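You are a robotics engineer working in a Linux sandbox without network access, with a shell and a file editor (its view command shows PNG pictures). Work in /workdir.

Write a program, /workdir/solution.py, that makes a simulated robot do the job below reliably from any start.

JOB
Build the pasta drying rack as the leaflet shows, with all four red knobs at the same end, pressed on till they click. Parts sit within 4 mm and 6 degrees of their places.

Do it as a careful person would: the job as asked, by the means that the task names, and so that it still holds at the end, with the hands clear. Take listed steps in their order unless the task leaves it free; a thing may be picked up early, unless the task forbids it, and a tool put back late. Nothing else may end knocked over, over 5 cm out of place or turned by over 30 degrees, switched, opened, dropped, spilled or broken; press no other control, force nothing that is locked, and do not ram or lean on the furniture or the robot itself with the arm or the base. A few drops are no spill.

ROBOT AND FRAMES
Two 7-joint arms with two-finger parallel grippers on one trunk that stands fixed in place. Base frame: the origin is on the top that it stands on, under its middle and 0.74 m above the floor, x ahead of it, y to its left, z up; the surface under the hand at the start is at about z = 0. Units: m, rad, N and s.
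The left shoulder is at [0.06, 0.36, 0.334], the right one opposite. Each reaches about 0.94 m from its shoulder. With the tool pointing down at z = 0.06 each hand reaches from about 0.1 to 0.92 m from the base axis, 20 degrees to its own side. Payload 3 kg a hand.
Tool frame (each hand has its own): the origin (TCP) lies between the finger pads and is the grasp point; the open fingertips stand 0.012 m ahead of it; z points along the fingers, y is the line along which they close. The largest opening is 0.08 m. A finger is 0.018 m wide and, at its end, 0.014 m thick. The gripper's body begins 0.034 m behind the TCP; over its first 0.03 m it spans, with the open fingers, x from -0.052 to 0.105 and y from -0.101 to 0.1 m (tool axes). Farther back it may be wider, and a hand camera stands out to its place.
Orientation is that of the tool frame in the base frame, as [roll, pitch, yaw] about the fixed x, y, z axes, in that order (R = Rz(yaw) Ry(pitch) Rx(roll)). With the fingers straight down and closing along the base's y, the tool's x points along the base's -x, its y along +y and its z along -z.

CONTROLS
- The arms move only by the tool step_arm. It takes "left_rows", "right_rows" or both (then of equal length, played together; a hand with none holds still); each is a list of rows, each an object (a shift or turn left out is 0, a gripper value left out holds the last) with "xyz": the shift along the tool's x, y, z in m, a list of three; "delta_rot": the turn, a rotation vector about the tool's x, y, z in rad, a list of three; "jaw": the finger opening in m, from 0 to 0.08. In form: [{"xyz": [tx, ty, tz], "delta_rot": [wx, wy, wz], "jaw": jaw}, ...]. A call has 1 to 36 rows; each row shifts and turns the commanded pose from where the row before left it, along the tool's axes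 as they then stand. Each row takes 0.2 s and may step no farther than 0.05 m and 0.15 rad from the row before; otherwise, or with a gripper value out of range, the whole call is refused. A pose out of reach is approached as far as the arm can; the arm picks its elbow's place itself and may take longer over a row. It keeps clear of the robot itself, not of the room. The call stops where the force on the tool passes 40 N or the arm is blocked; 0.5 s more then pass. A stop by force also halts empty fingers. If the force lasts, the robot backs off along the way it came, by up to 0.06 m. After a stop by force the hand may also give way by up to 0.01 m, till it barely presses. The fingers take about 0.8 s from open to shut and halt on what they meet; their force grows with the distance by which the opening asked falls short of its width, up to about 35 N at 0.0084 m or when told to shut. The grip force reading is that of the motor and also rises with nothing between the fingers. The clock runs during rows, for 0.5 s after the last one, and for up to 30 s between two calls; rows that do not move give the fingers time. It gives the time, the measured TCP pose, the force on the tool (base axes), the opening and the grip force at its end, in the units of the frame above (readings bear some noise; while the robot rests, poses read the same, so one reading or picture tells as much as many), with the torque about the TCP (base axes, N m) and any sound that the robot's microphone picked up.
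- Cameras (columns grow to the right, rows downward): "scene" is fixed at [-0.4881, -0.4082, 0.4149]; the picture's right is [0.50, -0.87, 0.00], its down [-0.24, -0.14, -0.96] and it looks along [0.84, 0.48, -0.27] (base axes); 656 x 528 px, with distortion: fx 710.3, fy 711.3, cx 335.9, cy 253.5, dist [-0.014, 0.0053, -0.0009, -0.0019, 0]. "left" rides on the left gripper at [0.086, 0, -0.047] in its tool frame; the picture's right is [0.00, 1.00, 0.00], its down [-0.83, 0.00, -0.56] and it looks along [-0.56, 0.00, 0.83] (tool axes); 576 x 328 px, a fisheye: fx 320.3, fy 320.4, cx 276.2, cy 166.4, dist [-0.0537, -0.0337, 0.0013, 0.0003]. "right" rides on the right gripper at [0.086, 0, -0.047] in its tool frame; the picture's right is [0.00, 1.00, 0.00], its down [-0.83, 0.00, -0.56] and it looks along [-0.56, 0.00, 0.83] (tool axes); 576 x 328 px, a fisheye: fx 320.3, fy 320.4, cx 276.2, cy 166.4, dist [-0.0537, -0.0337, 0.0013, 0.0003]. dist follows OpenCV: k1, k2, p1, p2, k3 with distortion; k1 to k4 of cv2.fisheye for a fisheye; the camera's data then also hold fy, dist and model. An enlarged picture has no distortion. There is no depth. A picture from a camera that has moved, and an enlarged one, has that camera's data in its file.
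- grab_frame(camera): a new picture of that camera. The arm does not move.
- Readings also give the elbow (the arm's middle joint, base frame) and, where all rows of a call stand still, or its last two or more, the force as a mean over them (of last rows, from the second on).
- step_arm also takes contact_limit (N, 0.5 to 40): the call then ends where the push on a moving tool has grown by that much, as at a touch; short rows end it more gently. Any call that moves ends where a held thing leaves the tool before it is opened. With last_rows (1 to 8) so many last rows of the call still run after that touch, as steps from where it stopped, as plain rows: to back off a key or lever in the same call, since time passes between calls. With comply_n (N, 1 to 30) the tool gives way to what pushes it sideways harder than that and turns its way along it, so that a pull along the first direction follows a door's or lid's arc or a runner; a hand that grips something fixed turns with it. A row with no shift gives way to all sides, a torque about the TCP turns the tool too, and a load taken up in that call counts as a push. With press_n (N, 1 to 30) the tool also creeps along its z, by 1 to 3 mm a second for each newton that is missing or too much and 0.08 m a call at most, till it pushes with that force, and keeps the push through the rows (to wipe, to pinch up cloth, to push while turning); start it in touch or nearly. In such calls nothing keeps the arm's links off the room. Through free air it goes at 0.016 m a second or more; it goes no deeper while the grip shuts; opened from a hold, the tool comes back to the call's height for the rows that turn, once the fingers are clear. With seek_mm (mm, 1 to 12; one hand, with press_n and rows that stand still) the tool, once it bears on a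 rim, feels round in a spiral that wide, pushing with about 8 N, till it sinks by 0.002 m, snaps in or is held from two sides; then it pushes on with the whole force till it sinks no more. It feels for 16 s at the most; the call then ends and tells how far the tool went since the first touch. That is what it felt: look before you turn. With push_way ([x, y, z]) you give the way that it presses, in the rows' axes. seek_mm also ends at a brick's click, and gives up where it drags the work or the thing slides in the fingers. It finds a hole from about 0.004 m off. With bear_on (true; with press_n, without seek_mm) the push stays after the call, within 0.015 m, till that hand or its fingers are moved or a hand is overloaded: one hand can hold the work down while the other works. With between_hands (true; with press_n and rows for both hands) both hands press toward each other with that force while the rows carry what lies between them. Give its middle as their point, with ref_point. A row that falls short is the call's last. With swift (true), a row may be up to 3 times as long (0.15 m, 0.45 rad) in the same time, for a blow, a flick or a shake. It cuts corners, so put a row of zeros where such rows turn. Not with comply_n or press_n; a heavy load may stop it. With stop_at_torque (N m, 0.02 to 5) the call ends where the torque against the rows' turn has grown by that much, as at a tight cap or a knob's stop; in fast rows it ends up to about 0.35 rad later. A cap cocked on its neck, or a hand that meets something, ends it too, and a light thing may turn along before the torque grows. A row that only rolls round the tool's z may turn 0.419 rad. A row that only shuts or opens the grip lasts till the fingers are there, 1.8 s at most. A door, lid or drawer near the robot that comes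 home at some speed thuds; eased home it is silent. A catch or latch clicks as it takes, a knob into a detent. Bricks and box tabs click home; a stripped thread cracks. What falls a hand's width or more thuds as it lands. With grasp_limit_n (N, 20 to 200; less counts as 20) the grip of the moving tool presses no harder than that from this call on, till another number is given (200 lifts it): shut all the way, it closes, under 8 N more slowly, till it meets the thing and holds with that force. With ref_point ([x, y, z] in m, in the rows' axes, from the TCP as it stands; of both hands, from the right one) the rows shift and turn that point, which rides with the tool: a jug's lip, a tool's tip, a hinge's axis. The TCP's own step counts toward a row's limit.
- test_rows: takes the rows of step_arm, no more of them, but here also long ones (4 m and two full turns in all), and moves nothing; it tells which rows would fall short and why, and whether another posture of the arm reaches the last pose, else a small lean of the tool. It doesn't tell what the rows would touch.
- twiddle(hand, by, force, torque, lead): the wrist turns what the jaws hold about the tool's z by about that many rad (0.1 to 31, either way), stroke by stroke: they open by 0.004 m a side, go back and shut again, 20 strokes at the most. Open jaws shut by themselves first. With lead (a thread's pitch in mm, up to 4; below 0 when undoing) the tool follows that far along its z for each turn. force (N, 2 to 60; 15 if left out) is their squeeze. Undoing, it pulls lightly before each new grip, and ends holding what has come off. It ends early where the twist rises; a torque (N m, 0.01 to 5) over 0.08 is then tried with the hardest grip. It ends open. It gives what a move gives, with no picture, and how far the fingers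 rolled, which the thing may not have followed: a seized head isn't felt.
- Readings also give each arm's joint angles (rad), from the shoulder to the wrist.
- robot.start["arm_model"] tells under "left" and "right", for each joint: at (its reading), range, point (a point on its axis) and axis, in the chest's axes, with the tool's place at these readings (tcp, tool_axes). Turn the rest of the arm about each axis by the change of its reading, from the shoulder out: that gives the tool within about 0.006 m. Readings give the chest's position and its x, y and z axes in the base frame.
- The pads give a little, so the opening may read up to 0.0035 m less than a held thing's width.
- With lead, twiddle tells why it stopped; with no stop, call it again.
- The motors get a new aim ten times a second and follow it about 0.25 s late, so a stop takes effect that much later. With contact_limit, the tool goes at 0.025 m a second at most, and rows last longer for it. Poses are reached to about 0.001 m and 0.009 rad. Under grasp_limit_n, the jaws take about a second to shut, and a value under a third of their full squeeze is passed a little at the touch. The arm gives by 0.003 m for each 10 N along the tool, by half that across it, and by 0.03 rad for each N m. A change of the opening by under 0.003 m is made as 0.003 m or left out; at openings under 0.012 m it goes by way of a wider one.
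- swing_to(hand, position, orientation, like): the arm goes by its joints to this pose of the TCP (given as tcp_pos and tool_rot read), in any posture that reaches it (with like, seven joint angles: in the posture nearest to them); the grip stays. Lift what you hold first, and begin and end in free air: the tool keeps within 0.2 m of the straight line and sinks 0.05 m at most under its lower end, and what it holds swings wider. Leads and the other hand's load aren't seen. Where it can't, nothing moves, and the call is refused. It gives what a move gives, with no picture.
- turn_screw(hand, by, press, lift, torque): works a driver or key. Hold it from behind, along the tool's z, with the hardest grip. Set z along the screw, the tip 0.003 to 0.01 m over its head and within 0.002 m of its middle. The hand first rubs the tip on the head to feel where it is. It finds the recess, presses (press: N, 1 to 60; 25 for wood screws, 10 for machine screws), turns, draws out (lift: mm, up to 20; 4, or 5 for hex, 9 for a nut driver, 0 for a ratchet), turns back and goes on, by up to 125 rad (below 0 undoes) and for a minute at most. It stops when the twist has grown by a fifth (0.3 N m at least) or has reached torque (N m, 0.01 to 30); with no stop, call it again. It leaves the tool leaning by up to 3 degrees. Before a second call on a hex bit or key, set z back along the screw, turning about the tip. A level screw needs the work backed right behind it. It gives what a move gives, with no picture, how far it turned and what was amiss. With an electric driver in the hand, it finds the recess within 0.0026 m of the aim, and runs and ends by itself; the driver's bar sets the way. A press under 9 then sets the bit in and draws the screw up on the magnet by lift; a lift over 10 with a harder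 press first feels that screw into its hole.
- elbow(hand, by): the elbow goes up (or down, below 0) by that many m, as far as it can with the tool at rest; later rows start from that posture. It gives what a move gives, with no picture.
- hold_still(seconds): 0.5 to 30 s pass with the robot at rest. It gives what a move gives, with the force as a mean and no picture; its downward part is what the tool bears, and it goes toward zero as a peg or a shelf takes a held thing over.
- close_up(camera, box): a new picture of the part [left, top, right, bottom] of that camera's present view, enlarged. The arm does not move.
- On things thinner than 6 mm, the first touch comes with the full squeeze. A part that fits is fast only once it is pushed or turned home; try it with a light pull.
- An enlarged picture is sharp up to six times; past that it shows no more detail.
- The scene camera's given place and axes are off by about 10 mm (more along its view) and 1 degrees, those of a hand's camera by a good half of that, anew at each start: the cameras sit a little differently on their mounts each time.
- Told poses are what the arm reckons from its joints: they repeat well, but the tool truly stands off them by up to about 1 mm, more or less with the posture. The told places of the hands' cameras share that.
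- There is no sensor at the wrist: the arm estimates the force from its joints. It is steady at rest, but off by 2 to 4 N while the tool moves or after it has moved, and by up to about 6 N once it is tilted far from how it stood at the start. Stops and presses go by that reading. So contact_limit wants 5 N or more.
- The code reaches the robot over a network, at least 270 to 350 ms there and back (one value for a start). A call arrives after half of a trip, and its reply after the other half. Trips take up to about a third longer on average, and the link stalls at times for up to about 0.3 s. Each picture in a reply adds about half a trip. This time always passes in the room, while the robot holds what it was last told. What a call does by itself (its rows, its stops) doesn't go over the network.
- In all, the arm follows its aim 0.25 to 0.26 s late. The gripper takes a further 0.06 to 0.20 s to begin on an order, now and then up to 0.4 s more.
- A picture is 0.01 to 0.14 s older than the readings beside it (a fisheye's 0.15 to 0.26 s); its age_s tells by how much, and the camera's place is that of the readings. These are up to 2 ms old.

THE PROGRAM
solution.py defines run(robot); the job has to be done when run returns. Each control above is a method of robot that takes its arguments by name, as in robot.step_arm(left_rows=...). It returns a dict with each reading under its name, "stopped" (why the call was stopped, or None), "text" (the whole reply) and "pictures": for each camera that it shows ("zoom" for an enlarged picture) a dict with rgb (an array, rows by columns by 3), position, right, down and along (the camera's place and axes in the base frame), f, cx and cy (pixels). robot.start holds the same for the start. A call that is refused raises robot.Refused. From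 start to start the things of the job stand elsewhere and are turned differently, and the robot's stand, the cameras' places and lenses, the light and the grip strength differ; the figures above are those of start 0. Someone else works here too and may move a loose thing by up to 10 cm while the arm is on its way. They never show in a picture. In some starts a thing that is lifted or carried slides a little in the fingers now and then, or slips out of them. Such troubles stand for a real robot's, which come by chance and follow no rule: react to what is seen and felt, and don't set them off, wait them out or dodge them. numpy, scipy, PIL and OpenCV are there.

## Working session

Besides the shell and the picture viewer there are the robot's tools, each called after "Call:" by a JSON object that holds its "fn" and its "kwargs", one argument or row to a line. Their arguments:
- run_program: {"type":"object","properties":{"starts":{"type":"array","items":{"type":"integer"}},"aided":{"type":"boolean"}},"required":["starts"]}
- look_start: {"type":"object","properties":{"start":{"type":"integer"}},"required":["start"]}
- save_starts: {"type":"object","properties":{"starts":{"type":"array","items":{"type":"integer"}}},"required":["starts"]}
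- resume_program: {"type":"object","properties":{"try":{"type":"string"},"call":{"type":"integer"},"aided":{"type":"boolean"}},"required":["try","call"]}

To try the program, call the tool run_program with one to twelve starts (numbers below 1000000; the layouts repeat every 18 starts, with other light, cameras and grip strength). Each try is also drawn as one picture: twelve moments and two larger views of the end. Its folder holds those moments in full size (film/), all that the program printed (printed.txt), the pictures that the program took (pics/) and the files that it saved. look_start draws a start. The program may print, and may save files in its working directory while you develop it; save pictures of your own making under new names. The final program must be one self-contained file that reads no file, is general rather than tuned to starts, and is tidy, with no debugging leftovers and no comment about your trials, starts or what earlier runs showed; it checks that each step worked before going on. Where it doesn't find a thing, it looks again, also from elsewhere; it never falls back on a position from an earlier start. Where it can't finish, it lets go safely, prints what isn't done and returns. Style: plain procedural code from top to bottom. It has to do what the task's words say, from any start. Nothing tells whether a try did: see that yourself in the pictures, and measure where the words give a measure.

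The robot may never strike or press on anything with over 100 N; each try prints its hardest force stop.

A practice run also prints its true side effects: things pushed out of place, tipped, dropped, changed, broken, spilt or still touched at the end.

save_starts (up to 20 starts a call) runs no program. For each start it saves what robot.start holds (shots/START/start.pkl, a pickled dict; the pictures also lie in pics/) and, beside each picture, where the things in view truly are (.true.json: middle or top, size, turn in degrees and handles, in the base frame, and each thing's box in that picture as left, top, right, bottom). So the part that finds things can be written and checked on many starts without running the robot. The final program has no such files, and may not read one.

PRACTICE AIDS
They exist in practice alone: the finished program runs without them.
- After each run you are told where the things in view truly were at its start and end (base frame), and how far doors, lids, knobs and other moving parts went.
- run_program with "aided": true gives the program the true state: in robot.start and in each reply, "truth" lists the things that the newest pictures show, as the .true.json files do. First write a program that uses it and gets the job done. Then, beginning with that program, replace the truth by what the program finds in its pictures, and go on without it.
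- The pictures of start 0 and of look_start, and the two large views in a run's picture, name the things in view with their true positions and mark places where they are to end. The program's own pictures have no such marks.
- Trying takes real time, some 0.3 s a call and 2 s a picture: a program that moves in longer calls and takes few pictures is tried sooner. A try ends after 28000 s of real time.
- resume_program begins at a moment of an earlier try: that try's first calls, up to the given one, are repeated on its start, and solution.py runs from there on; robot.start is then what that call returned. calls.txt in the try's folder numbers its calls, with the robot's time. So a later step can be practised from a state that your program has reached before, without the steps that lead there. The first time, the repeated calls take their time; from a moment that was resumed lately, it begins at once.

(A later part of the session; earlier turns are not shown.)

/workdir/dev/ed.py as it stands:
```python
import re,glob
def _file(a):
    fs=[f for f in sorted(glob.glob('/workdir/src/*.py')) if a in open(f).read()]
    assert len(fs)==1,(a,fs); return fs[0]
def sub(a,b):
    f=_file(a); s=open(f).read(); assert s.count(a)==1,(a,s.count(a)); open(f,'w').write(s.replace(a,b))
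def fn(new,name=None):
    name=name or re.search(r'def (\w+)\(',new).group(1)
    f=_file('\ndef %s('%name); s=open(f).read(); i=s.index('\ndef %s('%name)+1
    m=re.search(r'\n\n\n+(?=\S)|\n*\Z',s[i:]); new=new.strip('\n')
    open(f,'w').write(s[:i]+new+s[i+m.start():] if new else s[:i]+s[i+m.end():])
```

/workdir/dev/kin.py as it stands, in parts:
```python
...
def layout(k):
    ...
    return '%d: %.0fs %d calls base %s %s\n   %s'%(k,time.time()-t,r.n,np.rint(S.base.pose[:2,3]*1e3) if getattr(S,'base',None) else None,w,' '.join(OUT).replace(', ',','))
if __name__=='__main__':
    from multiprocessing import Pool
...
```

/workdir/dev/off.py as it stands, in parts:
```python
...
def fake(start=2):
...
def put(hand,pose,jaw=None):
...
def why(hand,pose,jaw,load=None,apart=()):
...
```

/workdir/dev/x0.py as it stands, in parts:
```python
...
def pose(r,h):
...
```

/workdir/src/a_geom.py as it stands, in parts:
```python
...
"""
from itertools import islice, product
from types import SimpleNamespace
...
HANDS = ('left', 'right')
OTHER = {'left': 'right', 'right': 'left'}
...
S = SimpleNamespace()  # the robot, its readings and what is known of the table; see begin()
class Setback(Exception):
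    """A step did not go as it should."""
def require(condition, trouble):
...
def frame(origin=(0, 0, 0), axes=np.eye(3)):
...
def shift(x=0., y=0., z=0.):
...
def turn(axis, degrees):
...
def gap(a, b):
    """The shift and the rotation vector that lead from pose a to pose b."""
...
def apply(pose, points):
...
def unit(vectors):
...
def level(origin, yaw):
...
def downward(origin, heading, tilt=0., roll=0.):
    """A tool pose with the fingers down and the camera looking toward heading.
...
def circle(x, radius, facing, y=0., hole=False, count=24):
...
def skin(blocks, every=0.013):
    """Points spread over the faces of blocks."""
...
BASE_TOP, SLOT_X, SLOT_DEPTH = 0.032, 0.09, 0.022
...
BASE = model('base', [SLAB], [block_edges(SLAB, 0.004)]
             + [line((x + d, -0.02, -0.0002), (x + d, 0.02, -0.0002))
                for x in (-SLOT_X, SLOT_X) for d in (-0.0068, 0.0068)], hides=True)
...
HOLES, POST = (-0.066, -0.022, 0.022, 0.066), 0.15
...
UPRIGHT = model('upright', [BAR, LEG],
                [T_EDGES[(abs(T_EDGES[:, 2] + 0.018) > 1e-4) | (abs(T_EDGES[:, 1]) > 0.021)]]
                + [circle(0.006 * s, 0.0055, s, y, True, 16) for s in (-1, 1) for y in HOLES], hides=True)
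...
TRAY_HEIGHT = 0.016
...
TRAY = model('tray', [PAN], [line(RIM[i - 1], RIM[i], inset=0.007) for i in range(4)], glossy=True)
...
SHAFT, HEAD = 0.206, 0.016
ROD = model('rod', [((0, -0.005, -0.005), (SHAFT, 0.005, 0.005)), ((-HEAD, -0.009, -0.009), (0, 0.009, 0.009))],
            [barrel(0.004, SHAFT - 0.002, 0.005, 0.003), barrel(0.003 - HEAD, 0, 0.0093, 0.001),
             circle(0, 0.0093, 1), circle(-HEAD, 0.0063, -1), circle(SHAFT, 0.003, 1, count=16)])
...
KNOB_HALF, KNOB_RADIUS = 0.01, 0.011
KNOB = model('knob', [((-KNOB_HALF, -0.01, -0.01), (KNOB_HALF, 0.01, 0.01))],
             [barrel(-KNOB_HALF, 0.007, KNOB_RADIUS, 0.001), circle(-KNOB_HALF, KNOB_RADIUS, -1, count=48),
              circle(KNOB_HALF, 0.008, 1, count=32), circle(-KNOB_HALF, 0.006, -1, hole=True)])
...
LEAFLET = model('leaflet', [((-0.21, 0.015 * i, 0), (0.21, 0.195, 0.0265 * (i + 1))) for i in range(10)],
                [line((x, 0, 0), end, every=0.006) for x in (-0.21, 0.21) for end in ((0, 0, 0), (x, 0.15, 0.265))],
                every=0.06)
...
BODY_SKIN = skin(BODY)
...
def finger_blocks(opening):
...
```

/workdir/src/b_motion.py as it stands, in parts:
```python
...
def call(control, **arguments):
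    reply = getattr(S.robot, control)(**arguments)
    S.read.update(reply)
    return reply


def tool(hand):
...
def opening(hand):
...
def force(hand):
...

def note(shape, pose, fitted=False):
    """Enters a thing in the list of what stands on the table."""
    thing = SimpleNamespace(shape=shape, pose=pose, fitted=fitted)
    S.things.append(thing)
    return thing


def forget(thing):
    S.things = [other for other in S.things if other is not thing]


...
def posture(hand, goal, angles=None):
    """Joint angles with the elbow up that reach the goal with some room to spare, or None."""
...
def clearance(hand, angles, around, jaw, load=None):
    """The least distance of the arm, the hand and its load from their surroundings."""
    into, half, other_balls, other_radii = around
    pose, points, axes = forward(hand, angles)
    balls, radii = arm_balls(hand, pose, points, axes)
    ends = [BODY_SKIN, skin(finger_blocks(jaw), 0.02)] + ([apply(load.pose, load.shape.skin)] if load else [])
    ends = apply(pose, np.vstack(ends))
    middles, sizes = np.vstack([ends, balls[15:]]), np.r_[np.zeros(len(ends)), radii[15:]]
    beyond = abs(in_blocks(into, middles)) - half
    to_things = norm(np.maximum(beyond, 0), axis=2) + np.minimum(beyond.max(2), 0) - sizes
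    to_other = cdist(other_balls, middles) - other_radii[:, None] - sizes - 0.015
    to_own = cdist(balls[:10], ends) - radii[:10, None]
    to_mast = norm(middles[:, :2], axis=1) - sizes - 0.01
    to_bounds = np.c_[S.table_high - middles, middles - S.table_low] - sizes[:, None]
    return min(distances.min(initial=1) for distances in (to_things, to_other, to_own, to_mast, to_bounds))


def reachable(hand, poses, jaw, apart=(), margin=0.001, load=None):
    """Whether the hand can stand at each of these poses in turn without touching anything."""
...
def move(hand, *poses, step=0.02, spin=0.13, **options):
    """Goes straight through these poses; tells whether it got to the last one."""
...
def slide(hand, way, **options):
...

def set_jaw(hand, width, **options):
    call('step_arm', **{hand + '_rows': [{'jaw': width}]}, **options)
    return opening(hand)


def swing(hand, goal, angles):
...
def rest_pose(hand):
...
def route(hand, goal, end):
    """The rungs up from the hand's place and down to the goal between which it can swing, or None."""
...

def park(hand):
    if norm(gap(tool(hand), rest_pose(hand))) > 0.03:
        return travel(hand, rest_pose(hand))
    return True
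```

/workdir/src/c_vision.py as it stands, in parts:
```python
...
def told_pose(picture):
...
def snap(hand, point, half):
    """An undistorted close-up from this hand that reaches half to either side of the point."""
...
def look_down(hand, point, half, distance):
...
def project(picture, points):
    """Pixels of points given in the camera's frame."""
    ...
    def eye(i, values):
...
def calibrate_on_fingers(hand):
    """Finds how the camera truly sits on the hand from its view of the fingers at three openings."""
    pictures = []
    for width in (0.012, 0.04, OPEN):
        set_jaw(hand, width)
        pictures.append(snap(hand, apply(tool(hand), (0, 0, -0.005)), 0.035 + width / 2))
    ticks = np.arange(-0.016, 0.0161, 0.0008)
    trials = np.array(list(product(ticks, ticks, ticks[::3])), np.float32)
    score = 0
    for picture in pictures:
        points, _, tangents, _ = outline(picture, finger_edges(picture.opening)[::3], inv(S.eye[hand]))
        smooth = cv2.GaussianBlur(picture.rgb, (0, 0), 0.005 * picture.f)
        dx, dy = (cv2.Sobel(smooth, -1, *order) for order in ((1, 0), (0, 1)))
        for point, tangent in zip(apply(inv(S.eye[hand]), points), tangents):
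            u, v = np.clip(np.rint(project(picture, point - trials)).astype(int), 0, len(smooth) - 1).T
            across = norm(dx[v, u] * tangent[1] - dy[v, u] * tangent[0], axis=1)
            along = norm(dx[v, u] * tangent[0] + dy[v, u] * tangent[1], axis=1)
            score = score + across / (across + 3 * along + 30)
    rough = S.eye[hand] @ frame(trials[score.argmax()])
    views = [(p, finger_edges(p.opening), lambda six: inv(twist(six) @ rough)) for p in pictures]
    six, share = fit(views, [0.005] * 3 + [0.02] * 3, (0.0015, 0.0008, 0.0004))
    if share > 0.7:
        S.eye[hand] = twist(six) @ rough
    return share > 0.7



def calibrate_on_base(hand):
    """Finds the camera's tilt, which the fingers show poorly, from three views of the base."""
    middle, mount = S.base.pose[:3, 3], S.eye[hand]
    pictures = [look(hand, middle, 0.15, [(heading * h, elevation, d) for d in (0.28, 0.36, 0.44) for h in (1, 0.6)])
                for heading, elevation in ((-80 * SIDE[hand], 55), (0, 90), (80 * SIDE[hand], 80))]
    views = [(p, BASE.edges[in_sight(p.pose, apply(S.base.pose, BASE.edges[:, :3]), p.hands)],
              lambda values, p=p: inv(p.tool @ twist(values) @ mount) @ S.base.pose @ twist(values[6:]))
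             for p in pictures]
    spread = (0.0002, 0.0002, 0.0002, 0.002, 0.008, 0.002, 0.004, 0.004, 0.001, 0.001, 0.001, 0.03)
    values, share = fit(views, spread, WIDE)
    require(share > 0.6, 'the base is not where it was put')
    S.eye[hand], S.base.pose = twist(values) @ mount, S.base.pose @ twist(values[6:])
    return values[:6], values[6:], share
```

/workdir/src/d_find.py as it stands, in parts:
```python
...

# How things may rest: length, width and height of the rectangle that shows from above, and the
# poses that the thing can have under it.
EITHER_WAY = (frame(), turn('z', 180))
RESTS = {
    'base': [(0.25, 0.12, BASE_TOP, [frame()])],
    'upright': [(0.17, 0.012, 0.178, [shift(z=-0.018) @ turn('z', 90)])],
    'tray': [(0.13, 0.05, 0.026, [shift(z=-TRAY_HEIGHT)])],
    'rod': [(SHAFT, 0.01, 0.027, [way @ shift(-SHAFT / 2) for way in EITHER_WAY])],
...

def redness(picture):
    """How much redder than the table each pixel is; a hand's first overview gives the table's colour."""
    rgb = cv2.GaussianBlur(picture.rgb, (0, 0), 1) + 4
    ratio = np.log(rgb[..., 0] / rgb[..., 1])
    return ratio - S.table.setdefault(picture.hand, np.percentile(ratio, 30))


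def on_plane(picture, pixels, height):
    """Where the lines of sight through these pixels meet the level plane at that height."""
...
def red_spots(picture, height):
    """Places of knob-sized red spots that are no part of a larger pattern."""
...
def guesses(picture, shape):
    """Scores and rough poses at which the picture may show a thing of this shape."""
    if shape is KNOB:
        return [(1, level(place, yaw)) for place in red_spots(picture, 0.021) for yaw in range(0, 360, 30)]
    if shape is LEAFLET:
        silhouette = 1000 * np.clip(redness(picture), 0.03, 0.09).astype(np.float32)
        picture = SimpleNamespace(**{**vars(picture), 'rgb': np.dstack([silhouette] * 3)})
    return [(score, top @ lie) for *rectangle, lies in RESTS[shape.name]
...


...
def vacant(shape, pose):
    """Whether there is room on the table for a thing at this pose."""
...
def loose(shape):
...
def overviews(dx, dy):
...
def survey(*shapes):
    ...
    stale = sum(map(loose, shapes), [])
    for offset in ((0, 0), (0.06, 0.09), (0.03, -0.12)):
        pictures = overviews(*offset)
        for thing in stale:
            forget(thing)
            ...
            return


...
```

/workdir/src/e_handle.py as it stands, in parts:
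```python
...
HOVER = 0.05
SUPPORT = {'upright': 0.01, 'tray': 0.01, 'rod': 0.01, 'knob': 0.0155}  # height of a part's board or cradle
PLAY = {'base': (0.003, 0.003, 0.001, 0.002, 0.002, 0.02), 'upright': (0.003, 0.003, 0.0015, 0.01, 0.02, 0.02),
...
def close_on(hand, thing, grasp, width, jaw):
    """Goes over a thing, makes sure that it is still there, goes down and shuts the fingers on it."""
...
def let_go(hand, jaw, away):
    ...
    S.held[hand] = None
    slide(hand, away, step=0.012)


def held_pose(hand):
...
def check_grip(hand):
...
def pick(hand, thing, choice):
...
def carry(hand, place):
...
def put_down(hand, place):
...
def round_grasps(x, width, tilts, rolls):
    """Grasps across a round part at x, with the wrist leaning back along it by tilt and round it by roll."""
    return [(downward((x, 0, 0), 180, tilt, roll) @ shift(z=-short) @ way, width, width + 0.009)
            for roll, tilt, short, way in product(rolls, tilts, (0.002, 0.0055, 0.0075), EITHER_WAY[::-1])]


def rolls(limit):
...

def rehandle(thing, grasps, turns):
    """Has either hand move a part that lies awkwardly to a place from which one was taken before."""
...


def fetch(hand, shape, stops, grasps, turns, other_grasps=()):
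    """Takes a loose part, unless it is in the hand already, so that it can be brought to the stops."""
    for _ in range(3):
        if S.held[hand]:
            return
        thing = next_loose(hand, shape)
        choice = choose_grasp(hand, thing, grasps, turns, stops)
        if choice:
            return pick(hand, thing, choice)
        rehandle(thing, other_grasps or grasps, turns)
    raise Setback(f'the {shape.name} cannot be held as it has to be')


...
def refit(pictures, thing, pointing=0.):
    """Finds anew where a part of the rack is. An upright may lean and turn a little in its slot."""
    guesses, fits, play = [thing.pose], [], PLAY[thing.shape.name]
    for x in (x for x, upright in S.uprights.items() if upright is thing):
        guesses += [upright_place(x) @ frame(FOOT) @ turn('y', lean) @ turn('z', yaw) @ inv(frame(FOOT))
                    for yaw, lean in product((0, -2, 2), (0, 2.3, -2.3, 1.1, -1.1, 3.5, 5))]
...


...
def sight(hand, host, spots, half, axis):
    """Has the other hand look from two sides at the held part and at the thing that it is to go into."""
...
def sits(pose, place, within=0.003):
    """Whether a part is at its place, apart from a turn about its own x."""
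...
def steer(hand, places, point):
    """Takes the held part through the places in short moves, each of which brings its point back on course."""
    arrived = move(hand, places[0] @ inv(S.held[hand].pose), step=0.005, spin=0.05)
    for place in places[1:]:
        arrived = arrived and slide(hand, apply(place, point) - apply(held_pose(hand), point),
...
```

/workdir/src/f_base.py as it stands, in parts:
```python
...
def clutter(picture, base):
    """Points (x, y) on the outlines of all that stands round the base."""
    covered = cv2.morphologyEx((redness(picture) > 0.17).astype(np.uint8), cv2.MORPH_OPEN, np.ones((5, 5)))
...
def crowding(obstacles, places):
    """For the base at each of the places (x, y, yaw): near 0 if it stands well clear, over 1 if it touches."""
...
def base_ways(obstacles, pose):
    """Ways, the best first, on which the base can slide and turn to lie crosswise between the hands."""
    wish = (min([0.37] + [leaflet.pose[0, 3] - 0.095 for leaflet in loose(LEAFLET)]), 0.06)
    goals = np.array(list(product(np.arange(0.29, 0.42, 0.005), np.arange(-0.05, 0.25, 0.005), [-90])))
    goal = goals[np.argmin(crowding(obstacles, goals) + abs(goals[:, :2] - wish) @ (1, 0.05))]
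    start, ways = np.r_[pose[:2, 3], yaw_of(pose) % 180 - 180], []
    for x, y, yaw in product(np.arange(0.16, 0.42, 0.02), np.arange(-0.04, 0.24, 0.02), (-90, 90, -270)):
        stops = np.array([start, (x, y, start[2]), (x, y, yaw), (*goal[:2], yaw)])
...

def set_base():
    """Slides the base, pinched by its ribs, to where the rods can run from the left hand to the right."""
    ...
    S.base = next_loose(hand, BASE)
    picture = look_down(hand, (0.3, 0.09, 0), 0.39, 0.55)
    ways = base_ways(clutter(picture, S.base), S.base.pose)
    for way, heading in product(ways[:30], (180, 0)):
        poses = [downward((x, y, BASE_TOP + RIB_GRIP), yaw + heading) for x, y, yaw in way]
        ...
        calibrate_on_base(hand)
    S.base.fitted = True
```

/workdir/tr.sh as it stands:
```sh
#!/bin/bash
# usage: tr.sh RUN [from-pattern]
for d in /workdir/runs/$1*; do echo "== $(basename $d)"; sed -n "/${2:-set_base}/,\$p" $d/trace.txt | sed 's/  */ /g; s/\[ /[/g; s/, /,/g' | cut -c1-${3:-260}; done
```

View /workdir/tmp/m.png

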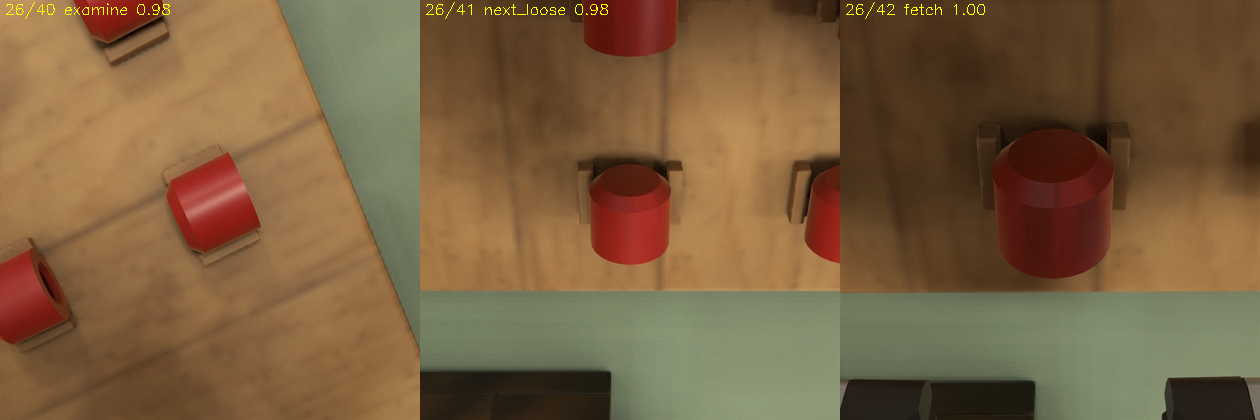

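```bash
cd /workdir && cat > tmp/t1.py <<'X'
import sys; sys.path.insert(0,'dev')
import kin
from kin import *
def setup(k):
    fake(k); th,U,R,yh,xh=layout(k); S.table_high[:2]=xh,yh; S.table_low[1]=yh-1.388
    for s,p in th: note(s,p)
    for h in HANDS: put(h,rest_pose(h),0.03)
if __name__=='__main__':
  for k in (3,13,15):
    setup(k)
    for t in loose(UPRIGHT)+loose(BASE)+loose(ROD)[1:]: forget(t)
    for t in loose(ROD):
        print(k,t.pose[:2,3])
        for hand,x in (('right',.09),('right',.13),('left',.13),('left',.19)):
          for tilt in (0,-20,-35):
           for w in (0,1):
            g=downward((x,0,0),180,tilt)@shift(z=-.002)@EITHER_WAY[w]
            f=lambda r:'X' if isinstance(r,str) else ','.join('%s%d'%(k[3:6],v[0]) for k,v in r.items() if k!='to_bounds') or 'ok'
            print(' |',hand[0],x,tilt,w,f(why(hand,shift(z=.05)@t.pose@g,.019,apart=[t])),f(why(hand,t.pose@g,.019,apart=[t])),end='')
        print()
X
python3 tmp/t1.py; ./tr.sh 022 "fit_rod" 200 | grep -E "^(upright|rod|knob) T"; python3 dev/show.py 3 420 022_start26 0 1 2
```

```text
3 [0.246 0.423]
 | r 0.09 0 0 oth-44 oth-14 | r 0.09 0 1 oth-37 oth-4 | r 0.09 -20 0 oth-20 oth10 | r 0.09 -20 1 oth11 oth10 | r 0.09 -35 0 oth-23 oth9 | r 0.09 -35 1 oth16 oth15 | r 0.13 0 0 oth-26 oth3 | r 0.13 0 1 oth-15 oth13 | r 0.13 -20 0 oth-1 ok | r 0.13 -20 1 ok ok | r 0.13 -35 0 oth-8 ok | r 0.13 -35 1 ok ok | l 0.13 0 0 X X | l 0.13 0 1 X X | l 0.13 -20 0 X X | l 0.13 -20 1 X X | l 0.13 -35 0 X ok | l 0.13 -35 1 X ok | l 0.19 0 0 X X | l 0.19 0 1 X X | l 0.19 -20 0 X ok | l 0.19 -20 1 X ok | l 0.19 -35 0 ok ok | l 0.19 -35 1 ok ok
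13 [0.257 0.394]
 | r 0.09 0 0 oth-35 oth-3 | r 0.09 0 1 oth-32 oth0 | r 0.09 -20 0 oth0 oth13 | r 0.09 -20 1 oth14 oth13 | r 0.09 -35 0 oth11 oth18 | r 0.09 -35 1 oth19 oth18 | r 0.13 0 0 oth-12 oth14 | r 0.13 0 1 oth-7 oth19 | r 0.13 -20 0 ok ok | r 0.13 -20 1 ok ok | r 0.13 -35 0 ok ok | r 0.13 -35 1 ok ok | l 0.13 0 0 X X | l 0.13 0 1 X X | l 0.13 -20 0 X X | l 0.13 -20 1 X X | l 0.13 -35 0 ok ok | l 0.13 -35 1 ok ok | l 0.19 0 0 X X | l 0.19 0 1 X X | l 0.19 -20 0 X ok | l 0.19 -20 1 X ok | l 0.19 -35 0 ok ok | l 0.19 -35 1 ok ok
15 [0.232 0.455]
 | r 0.09 0 0 oth-46 oth-29 | r 0.09 0 1 oth-40 oth-16 | r 0.09 -20 0 oth-32 oth-7 | r 0.09 -20 1 oth5 oth7 | r 0.09 -35 0 oth-24 oth4 | r 0.09 -35 1 oth13 oth12 | r 0.13 0 0 oth-35 oth-6 | r 0.13 0 1 oth-23 oth6 | r 0.13 -20 0 oth-16 oth12 | r 0.13 -20 1 ok ok | r 0.13 -35 0 oth-6 oth16 | r 0.13 -35 1 ok ok | l 0.13 0 0 X X | l 0.13 0 1 X X | l 0.13 -20 0 X X | l 0.13 -20 1 X X | l 0.13 -35 0 X ok | l 0.13 -35 1 X ok | l 0.19 0 0 X X | l 0.19 0 1 X X | l 0.19 -20 0 X ok | l 0.19 -20 1 X ok | l 0.19 -35 0 ok ok | l 0.19 -35 1 ok ok
upright T[0.2,-0.6,0.2][0.1,0.1,-0.0]
upright T[0.1,-0.7,0.4][0.0,-0.0,-0.1]
rod T[-6.5,0.8,0.0][-0.0,0.0,0.0]
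upright T[5.1,-0.3,-0.1][0.1,2.3,-0.1]
upright T[-0.2,-0.6,-0.0][0.0,0.1,-0.1]
rod T[-0.7,-0.6,-0.4][-0.0,0.2,-0.0]
upright T[5.0,0.4,0.3][-0.2,2.0,0.2]
upright T[-0.4,-0.5,0.2][0.0,0.1,-0.4]
rod T[-0.7,-0.8,0.2][-0.0,0.1,0.2]
upright T[4.5,0.3,-0.2][0.1,2.2,-0.3]
upright T[0.0,-0.1,-0.2][-0.0,0.0,-0.9]
rod T[-1.0,-0.1,0.1][0.0,0.1,-0.1]
knob T[17.5,-65.3,-1.0][-0.0,0.4,0.3]
knob T[15.6,-25.4,0.6][-1.1,-0.3,0.6]
```

View /workdir/tmp/m.png

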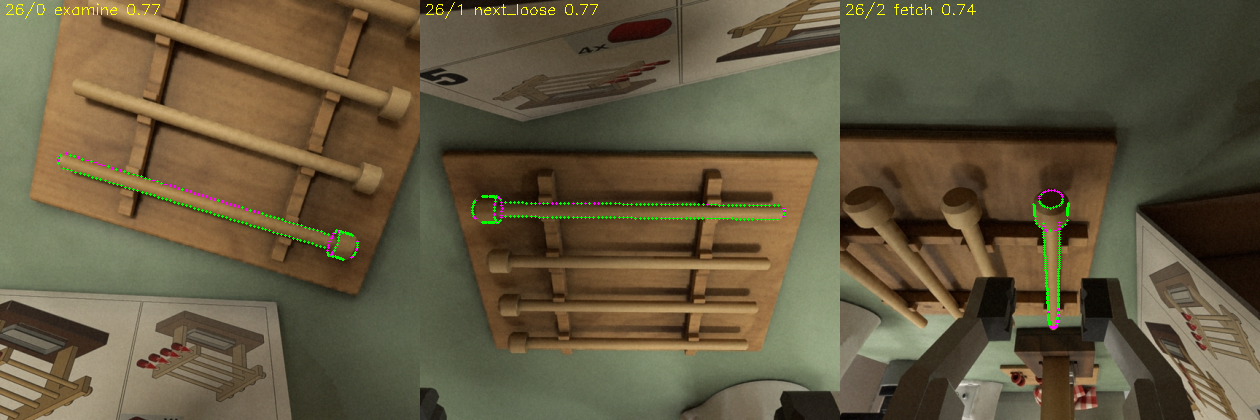

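```bash
cd /workdir && cp -r src tmp/src_ctx4 && python3 - <<'X'
import sys; sys.path.insert(0,'dev')
from ed import *
sub("from itertools import islice, product","from itertools import cycle, islice, product")
sub("""    S.read.update(reply)
    return reply""","""    S.read.update(reply)
    S.clicks += any(row.startswith('heard') and ('snap' in row or 'click' in row) for row in reply['text'].split('\\n'))
    return reply""")
sub("def set_jaw(hand, width, **options):\n    call('step_arm', **{hand + '_rows': [{'jaw': width}]}, **options)",
'''def slide_both(rows=1, **ways):
    call('step_arm', **{hand + '_rows': [{'xyz': (way @ S.aim[hand][:3, :3] / rows).tolist()}] * rows
                        for hand, way in ways.items()})
    S.aim = {hand: tool(hand) if S.read['stopped'] else frame(way) @ S.aim[hand] for hand, way in ways.items()}


def set_jaw(hand, width):
    call('step_arm', **{hand + '_rows': [{'jaw': width}]})''')
fn('''
def travel(hand, goal, detour=True):
    """Takes the hand through free air to the goal, by way of its rest if need be; tells whether it got there."""
    end = posture(hand, goal)
    way = None if end is None else route(hand, goal, end)
    if way is None:
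        return detour and park(hand) and travel(hand, goal, False)
    up, down = ([rung[0] for rung in rungs[1:]] for rungs in way)
    arrived = ((not up or move(hand, *up, step=0.04)) and swing(hand, *way[1][0][:2])
               and (not down or move(hand, *down)))
    S.haven[hand] = S.aim[hand]
    return arrived
''')
fn('''
def park(hand):
    return norm(gap(tool(hand), rest_pose(hand))) < 0.03 or travel(hand, rest_pose(hand), False)
''')
sub("""    return values[:6], values[6:], share
""","")
sub("    return share > 0.7\n\n\n\n","    return share > 0.7\n\n\n")
sub("""    for offset in ((0, 0), (0.06, 0.09), (0.03, -0.12)):
        pictures = overviews(*offset)""","""    for _ in range(3):
        pictures = overviews(*next(S.sidesteps))""")
sub("\n\n\ndef redness(","\nSIDESTEPS = ((0, 0), (0.06, 0.09), (0.03, -0.12), (-0.07, 0.02))\n\n\ndef redness(")
sub("'tray': [(0.13, 0.05, 0.026, [shift(z=-TRAY_HEIGHT)])],","'tray': [(0.13, 0.05, TRAY_HEIGHT + under, [shift(z=-TRAY_HEIGHT)]) for under in (BOARD, 0, BASE_TOP)],")
sub("EITHER_WAY = (frame(), turn('z', 180))\n","")
sub("# How things may rest:","BOARD = 0.01\nEITHER_WAY = (frame(), turn('z', 180))\n# How things may rest:")
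sub("        return [(1, level(place, yaw)) for place in red_spots(picture, 0.021) for yaw in range(0, 360, 30)]",
"""        return [(1, level(place, yaw)) for under in (BOARD, 0) for place in red_spots(picture, KNOB_RADIUS + under)
                for yaw in range(0, 360, 30)]""")
sub("SUPPORT = {'upright': 0.01, 'tray': 0.01, 'rod': 0.01, 'knob': 0.0155}","SUPPORT = {'upright': BOARD, 'tray': BOARD, 'rod': BOARD, 'knob': 0.0155}")
sub("""    slide(hand, away, step=0.012)
""","""    slide(hand, away, step=0.012)
    S.haven[hand] = S.aim[hand]
""")
fn('''
def choose_grasp(hand, thing, start, grasps, turns, stops):
    """The first of the grasps (pose on the part, width, jaw) with which the hand can take the part at start
    and bring it to the stops, and the first of the part's symmetric turns that allows it."""
    def free(poses, grasp, jaw):
        lowest = apply(poses[-1], thing.shape.edges[:, :3])[:, 2].min()
        floor, tools = SUPPORT[thing.shape.name] * (lowest > 0.005), [pose @ grasp for pose in poses]
        return (apply(tools[-1], skin(finger_blocks(jaw), 1))[:, 2].min() > floor + 0.0005
                and apply(tools[-1], BODY_SKIN)[:, 2].min() > floor + 0.015
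                and reachable(hand, tools[:1], jaw, [thing], 0.009) and reachable(hand, tools, jaw, [thing]))

    for grasp, width, jaw in grasps:
        if free([shift(z=HOVER) @ start, start], grasp, jaw):
            for spin in turns:
                if free([stop @ inv(spin) for stop in stops], grasp, jaw):
                    return grasp, width, jaw, spin
    return None
''')
sub("(0.002, 0.0055, 0.0075), EITHER_WAY[::-1])]","(0.002, 0.0045, 0.0075), EITHER_WAY[::-1])]")
fn('''
def spare_places(shape):
    """Where a part can be laid down: at the places from which one was taken, a knob also on the bare table."""
    yield from (old.pose for old in S.emptied if old.shape is shape and vacant(shape, old.pose))
    if shape is KNOB:
        obstacles = clutter()
        park('right')
        spots = np.array(list(product(np.arange(0.14, 0.42, 0.02), np.arange(-0.16, 0.2, 0.04))))
        room = cdist(spots, np.vstack([obstacles, apply(S.base.pose, BASE.skin)[:, :2]])).min(1)
        yield from (level((*spots[i], KNOB_RADIUS), yaw) for i in np.argsort(-room) if room[i] > 0.04
                    for yaw in (-90, -135, 180, -45))


def rehandle(thing, grasps, turns, suits):
    """Has either hand move a part that lies awkwardly to a place that suits."""
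    for hand in HANDS:
        park(hand)
    for place in filter(suits, spare_places(thing.shape)):
        for hand in HANDS:
            choice = choose_grasp(hand, thing, thing.pose, grasps, turns, [shift(z=HOVER) @ place, place])
            if choice:
                pick(hand, thing, choice)
                return put_down(hand, place)
    raise Setback(f'the {thing.shape.name} lies where it cannot be taken')
''','rehandle')
sub("""        choice = choose_grasp(hand, thing, grasps, turns, stops)
""","""        choice = choose_grasp(hand, thing, thing.pose, grasps, turns, stops)
""")
sub("        rehandle(thing, other_grasps or grasps, turns)","        rehandle(thing, other_grasps or grasps, turns,\n                 lambda place: choose_grasp(hand, thing, place, grasps, turns, stops))")
sub("""    for x in (x for x, upright in S.uprights.items() if upright is thing):
""","""    if thing.shape is UPRIGHT:
        x = SLOT_X * np.sign((inv(S.base.pose) @ thing.pose)[0, 3])
""")
sub("""    arrived = move(hand, places[0] @ inv(S.held[hand].pose), step=0.005, spin=0.05)
""","""    tools = [place @ inv(S.held[hand].pose) for place in places]
    if not reachable(hand, tools, opening(hand), S.things, -0.005):
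        park(OTHER[hand])
    arrived = move(hand, tools[0], step=0.005, spin=0.05)
""")
# base
fn('''
def clutter():
    """Points (x, y) on the outlines of all that stands round the base."""
    picture = look_down('right', (0.3, 0.09, 0), 0.39, 0.55)
    covered = cv2.morphologyEx((redness(picture) > 0.17).astype(np.uint8), cv2.MORPH_OPEN, np.ones((5, 5)))
    own = project(picture, apply(inv(picture.pose) @ S.base.pose, BASE.skin * (1.05, 1.1, 1)))
    cv2.fillConvexPoly(covered, cv2.convexHull(own.astype(np.int32)), 0)
    pixels = np.vstack([np.argwhere(covered > cv2.erode(covered, None))[::3], 12 * np.argwhere(covered[::12, ::12])])
    points = [on_plane(picture, pixels[:, ::-1], BOARD)]
    points += [apply(thing.pose, thing.shape.edges[::3, :3]) for thing in S.things if thing is not S.base]
    points += [circle(0, 0.085, 1, count=60)[:, [1, 2, 0]] + S.arm[hand].points[0] * (1, 1, 0) for hand in HANDS]
    points = np.vstack(points + [circle(0, 0.05, 1)[:, [1, 2, 0]]])
    return points[points[:, 2] < 0.06, :2]
''')
sub('"""Points (x, y) on the outlines of all','"""Points (x, y) of all')
sub("""    goals = np.array(list(product(np.arange(0.29, 0.42, 0.005), np.arange(-0.05, 0.25, 0.005), [-90])))
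    goal = goals[np.argmin(crowding(obstacles, goals) + abs(goals[:, :2] - wish) @ (1, 0.05))]
""","""    goals = np.array(list(product(np.arange(0.29, 0.42, 0.01), np.arange(-0.05, 0.25, 0.005), range(-100, -79, 5))))
    feed = goals[:, 0] - 0.33 * np.cos(np.radians(goals[:, 2]))  # how far ahead the left hand starts a rod
    awkward = abs(goals - wish) @ (0.6, 0.05, 0.0003) + 0.5 * abs(feed - wish[0])
    goal = goals[np.argmin(np.hstack([crowding(obstacles, some) for some in np.array_split(goals, 30)]) + awkward)]
""")
sub("for leaflet in loose(LEAFLET)]), 0.06)","for leaflet in loose(LEAFLET)]), 0.06, -90)")
sub("np.arange(-0.04, 0.24, 0.02), (-90, 90, -270)):","np.arange(-0.04, 0.24, 0.02), goal[2] + (0, 180, -180)):")
sub("""    picture = look_down(hand, (0.3, 0.09, 0), 0.39, 0.55)
    ways = base_ways(clutter(picture, S.base), S.base.pose)
    for way, heading in product(ways[:30], (180, 0)):""","""    for way, heading in product(base_ways(clutter(), S.base.pose)[:30], (180, 0)):""")
sub("def set_base():","def set_base(_):")
sub("    S.base.fitted = True","    enlist(S.base, 0)")
sub("def forget(thing):",'''def enlist(thing, where):
    """Counts a thing as a fitted part of the rack."""
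    thing.fitted, S.rack[thing.shape.name, where] = True, thing


def forget(thing):''')
sub("def note(shape, pose, fitted=False):","def note(shape, pose):")
sub("pose=pose, fitted=fitted)","pose=pose, fitted=False)")
X
cat > src/g_upright.py <<'X'


def inspect(*parts):
    """Finds anew, from above, where the base, the uprights and these parts are."""
    park('left')
    pictures = [look_down('right', apply(S.base.pose, (0, 0, 0.08)), 0.17, 0.3)]
    for thing in [part for part in S.rack.values() if part.shape.hides] + list(parts):
        refit(pictures, thing)
    return pictures[0]


# ---------------------------------------------------------------- step 2: the uprights

FOOT = (0, 0, -POST)


def upright_place(x, rise=0., lean=0., yaw=0.):
    return S.base.pose @ shift(x, 0, rise - SLOT_DEPTH) @ turn('y', lean) @ turn('z', yaw) @ shift(z=POST)


def bar_grasps(height):
    return [(way @ downward((0, 0, height), 90, tilt), 0.012, 0.034) for tilt in (0, 10, 20, 30) for way in EITHER_WAY]


def fit_upright(x):
    hand = 'right'
    fetch(hand, UPRIGHT, [upright_place(x, HOVER), upright_place(x)], bar_grasps(0.004), EITHER_WAY)
    carry(hand, upright_place(x, SLOT_DEPTH + 0.025))
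    sight(hand, S.base, [apply(S.base.pose, (x, 0, z)) for z in (0.003, 0.06)], 0.13, (0, 0, 1))
    entered = steer(hand, [upright_place(x, SLOT_DEPTH + rise) for rise in (0.014, 0.008, 0.003, -0.006)], FOOT)
    require(entered, 'the upright missed its slot')
    slide(hand, (0, 0, upright_place(x)[2, 3] - held_pose(hand)[2, 3] - 0.001), step=0.003, contact_limit=12)
    require(held_pose(hand)[2, 3] < upright_place(x, 0.003)[2, 3], 'the upright did not go down its slot')
    upright = note(UPRIGHT, upright_place(x))
    let_go(hand, S.held[hand].jaw, -HOVER * tool(hand)[:3, 2])
    refit([snap('left', apply(upright.pose, UPRIGHT.middle), 0.15)], upright)
    enlist(upright, x)


# ---------------------------------------------------------------- step 3: the tray

TRAY_GRIP = 0.0265  # held this far off its middle, the hand and its camera fit between the uprights


def fit_tray(_):
    hand, above = 'right', shift(z=0.17)
    grasps = [(way @ downward((TRAY_GRIP + off / 1000, 0, 0.017), 0), 0.05, 0.068)
              for off in sorted(range(-18, 19, 2), key=abs) for way in EITHER_WAY]
    fetch(hand, TRAY, [above @ S.base.pose], grasps, EITHER_WAY)
    carry(hand, above @ S.base.pose)
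    x, _, z = inv(S.held[hand].pose)[:3, 3]
    x = np.sign(x) * np.clip(abs(x), TRAY_GRIP - 0.003, TRAY_GRIP + 0.003)
    down = S.base.pose @ downward((x, 0, z), 90 - 90 * np.sign(x))
    arrived = move(hand, above @ down) and move(hand, shift(z=0.02) @ down, contact_limit=10)
    check_grip(hand)
    require(arrived, 'the tray met something')
    move(hand, down, step=0.003, contact_limit=10)
    tray = note(TRAY, held_pose(hand))
    let_go(hand, 0.068, (0, 0, 0.18))
    inspect(tray)
    require(sits(tray.pose, S.base.pose, 0.0025), 'the tray is off its place')
    enlist(tray, 0)


# ---------------------------------------------------------------- step 4: the rods

SPAN = 2 * SLOT_X + 0.012  # over the outer faces of the uprights
TIP = (SHAFT, 0, 0)


def rod_place(y, back=0.):
    """A rod's pose in the holes at y of both uprights, drawn back by that much from where it is to end."""
    start, end = (apply(inv(S.base.pose) @ S.rack['upright', x].pose, (0, y, 0)) for x in (-SLOT_X, SLOT_X))
    along = unit(end - start)
    side = unit(np.cross((0, 0, 1), along))
    return S.base.pose @ frame(start - (start[0] + SPAN / 2 + back) * along, np.c_[along, side, np.cross(along, side)])


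def enter_hole(x, y):
    """Puts the held rod's tip into an upright's hole. A tip that misses only makes the upright lean."""
    hand, upright = 'left', S.rack['upright', x]

    def places(*depths):
        return [frame(apply(upright.pose, (-0.006, y, 0)), rod_place(y)[:3, :3]) @ shift(depth - SHAFT)
                for depth in depths]

    for _ in range(6):
        steer(hand, places(-0.025), TIP)
        spots = [apply(upright.pose, (d, y, 0)) for d in (-0.045, 0.007)]
        sight(hand, upright, spots, 0.11, upright.pose[:3, 0])
        lean = apply(inv(upright_place(x)) @ upright.pose, (0, y, 0))[0]
        steer(hand, places(-0.017, -0.01, -0.005, -0.003, -0.0015), TIP)
        slide(hand, rod_place(y)[:3, 0] * (0.01 - lean), step=0.0015, contact_limit=8)
        refit([snap('right', spots[1], 0.11)], upright)
        if apply(inv(upright.pose) @ held_pose(hand), TIP)[0] + 0.006 > 0.0015:
            return
    raise Setback('the rod does not find its hole')


def fit_rod(y):
    hand = 'left'
    fetch(hand, ROD, [rod_place(y, back) for back in (SHAFT + 0.03, 0.15, 0.08, 0.003)],
          round_grasps(-0.0115, 0.0186, (10, 20, 30, 45, 0), (0, 10, -10)), rolls(50),
          round_grasps(0.125, 0.01, (0, -20, 20, -35, 35), (0,)))
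    carry(hand, rod_place(y, SHAFT + 0.03))
    enter_hole(-SLOT_X, y)
    require(steer(hand, [rod_place(y, back) for back in (0.18, 0.12)], (0, 0, 0)), 'the rod sticks')
    enter_hole(SLOT_X, y)
    steer(hand, [rod_place(y, back) for back in (0.008, 0.002)], (0, 0, 0))
    require(sits(held_pose(hand), rod_place(y), 0.008), 'the rod does not go all the way')
    enlist(note(ROD, rod_place(y, 0.002)), y)
    let_go(hand, 0.028, -0.04 * tool(hand)[:3, 2])
    inspect(S.rack['rod', y])


# ---------------------------------------------------------------- step 5: the knobs

MOUTH = (-KNOB_HALF, 0, 0)


def knob_place(y, back=0.):
    return rod_place(y) @ shift(SPAN + KNOB_HALF + back)


def lay_fingers(hand, end):
    """Lays the side of the shut fingers against an end: a pose whose x points along the rod, into the rack."""
    set_jaw(hand, 0)
    for tilt, spin in product((0, 20, 40), rolls(50)):
        touch = spin @ downward((0, 0, 0), 0, -tilt) @ shift(0.009, 0, -0.009 if tilt else -0.003)
        before, against = end @ shift(-0.02) @ touch, end @ touch
        if reachable(hand, [before, end @ shift(-0.007) @ touch], 0) and travel(hand, before):
            return require(move(hand, against, step=0.004, contact_limit=10), f'the {hand} fingers met something')
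    raise Setback(f'the {hand} hand does not get to the end of the rod')


def press_knob(along, clicks):
    """Presses with the right fingers till it clicks, while the left ones make up for what they give."""
    stand = tool('left')[:3, 3]
    for _ in range(20):
        give = (stand - tool('left')[:3, 3]) @ along
        slide_both(left=np.clip(give, 0, 0.001) * along, right=-0.0008 * along)
        if S.clicks > clicks or S.read['stopped'] or force('right') @ along > 33:
            break
    slide_both(12, left=-0.025 * along, right=0.025 * along)
    require(S.clicks > clicks, 'the knob did not click')


def fit_knob(y):
    """Slips a knob over its rod's tip and presses it on, while the left hand backs the rod's head."""
    hand, clicks = 'right', S.clicks
    if y not in S.slipped_on:
        fetch(hand, KNOB, [knob_place(y, 0.05), knob_place(y, 0.003)],
              round_grasps(0.002, 2 * KNOB_RADIUS, (0,), (0,))[::2], rolls(40), knob_shifting_grasps())
        carry(hand, knob_place(y, 0.05))
        sight(hand, S.rack['upright', SLOT_X], [apply(knob_place(y), spot) for spot in ((-0.016, 0, 0.02), (0.04, 0, 0))],
              0.1, rod_place(y)[:3, 0])
    along = rod_place(y)[:3, 0]
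    lay_fingers('left', rod_place(y) @ shift(-HEAD))
    if y not in S.slipped_on:
        steer(hand, [knob_place(y, back) for back in (0.03, 0.022, 0.016, 0.01, 0.0025)], MOUTH)
        require(sits(held_pose(hand), knob_place(y), 0.006), 'the knob does not go over the rod')
        S.slipped_on[y] = note(KNOB, knob_place(y))
        let_go(hand, 0.031, 0.03 * along)
    lay_fingers(hand, knob_place(y, KNOB_HALF + 0.004) @ turn('z', 180))
    press_knob(along, clicks)
    enlist(S.slipped_on[y], y)
    inspect(S.rack['knob', y])


# ---------------------------------------------------------------- truing up

def stands_true():
    """Whether all parts are seen at their places."""
    inspect(*(part for part in S.rack.values() if not part.shape.hides))
    places = {'base': lambda _: S.base.pose, 'tray': lambda _: S.base.pose, 'upright': upright_place,
              'rod': lambda y: upright_place(-SPAN / 2) @ shift(y=y),
              'knob': lambda y: upright_place(SPAN / 2 + KNOB_HALF) @ shift(y=y)}
    return all(sits(part.pose, places[name](where)) for (name, where), part in S.rack.items())


def true_up(_):
    """Sets the uprights, which have play in their slots, plumb: leans both to their stops and brings them back."""
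    hand, upright = 'right', S.rack['upright', SLOT_X]
    if not stands_true():
        choice = choose_grasp(hand, upright, upright.pose, bar_grasps(0.018), [frame()], [upright.pose])
        require(choice, 'the upright is out of reach')
        close_on(hand, upright, *choice[:3])
        move(hand, *(upright_place(SLOT_X, lean=lean) @ choice[0] for lean in (2.2, 0)), step=0.001, contact_limit=8)
        let_go(hand, choice[2], (0, 0, HOVER))
        require(stands_true(), 'the rack does not stand true')
    S.true = True
X
cat > src/y_begin.py <<'X'


# ---------------------------------------------------------------- the job

def begin(robot):
    start = robot.start
    S.robot, S.read, S.lens = robot, dict(start), start['pictures']
    S.chest, S.clicks, S.sidesteps = frame(start['chest position']), 0, cycle(SIDESTEPS)
    S.things, S.emptied, S.rack, S.slipped_on = [], [], {}, {}
    S.table_low, S.table_high = np.array([-2., -2, 0]), np.array([2., 2, 2])
    S.arm, S.aim, S.haven, S.eye, S.held, S.mounts, S.table = {}, {}, {}, {}, {}, {}, {}
    for hand in HANDS:
        arm = start['arm_model'][hand]
        low, high = np.array(arm['range']).T
        S.arm[hand] = SimpleNamespace(
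            at=np.array(arm['at']), low=low + 0.04, high=high - 0.04, points=np.array(arm['point']),
            axes=unit(np.array(arm['axis'])),
            tool=frame(arm['tcp'], Rotation.from_matrix(np.transpose(arm['tool_axes'])).as_matrix()))
        S.aim[hand], S.haven[hand], S.held[hand], S.mounts[hand] = tool(hand), tool(hand), None, {}
        S.eye[hand] = inv(tool(hand)) @ told_pose(S.lens[hand])
X
grep -n "calibrate_on_fingers" -r runs/01[89]*/trace.txt | head -3; cat runs/022_start26/printed.txt | head
```

```text
runs/018_start20/trace.txt:1:  #13 14.9s calibrate_on_fingers  -> True
runs/018_start20/trace.txt:2:  #22 24.7s calibrate_on_fingers  -> True
runs/018_start23/trace.txt:1:  #13 16.7s calibrate_on_fingers  -> True
```

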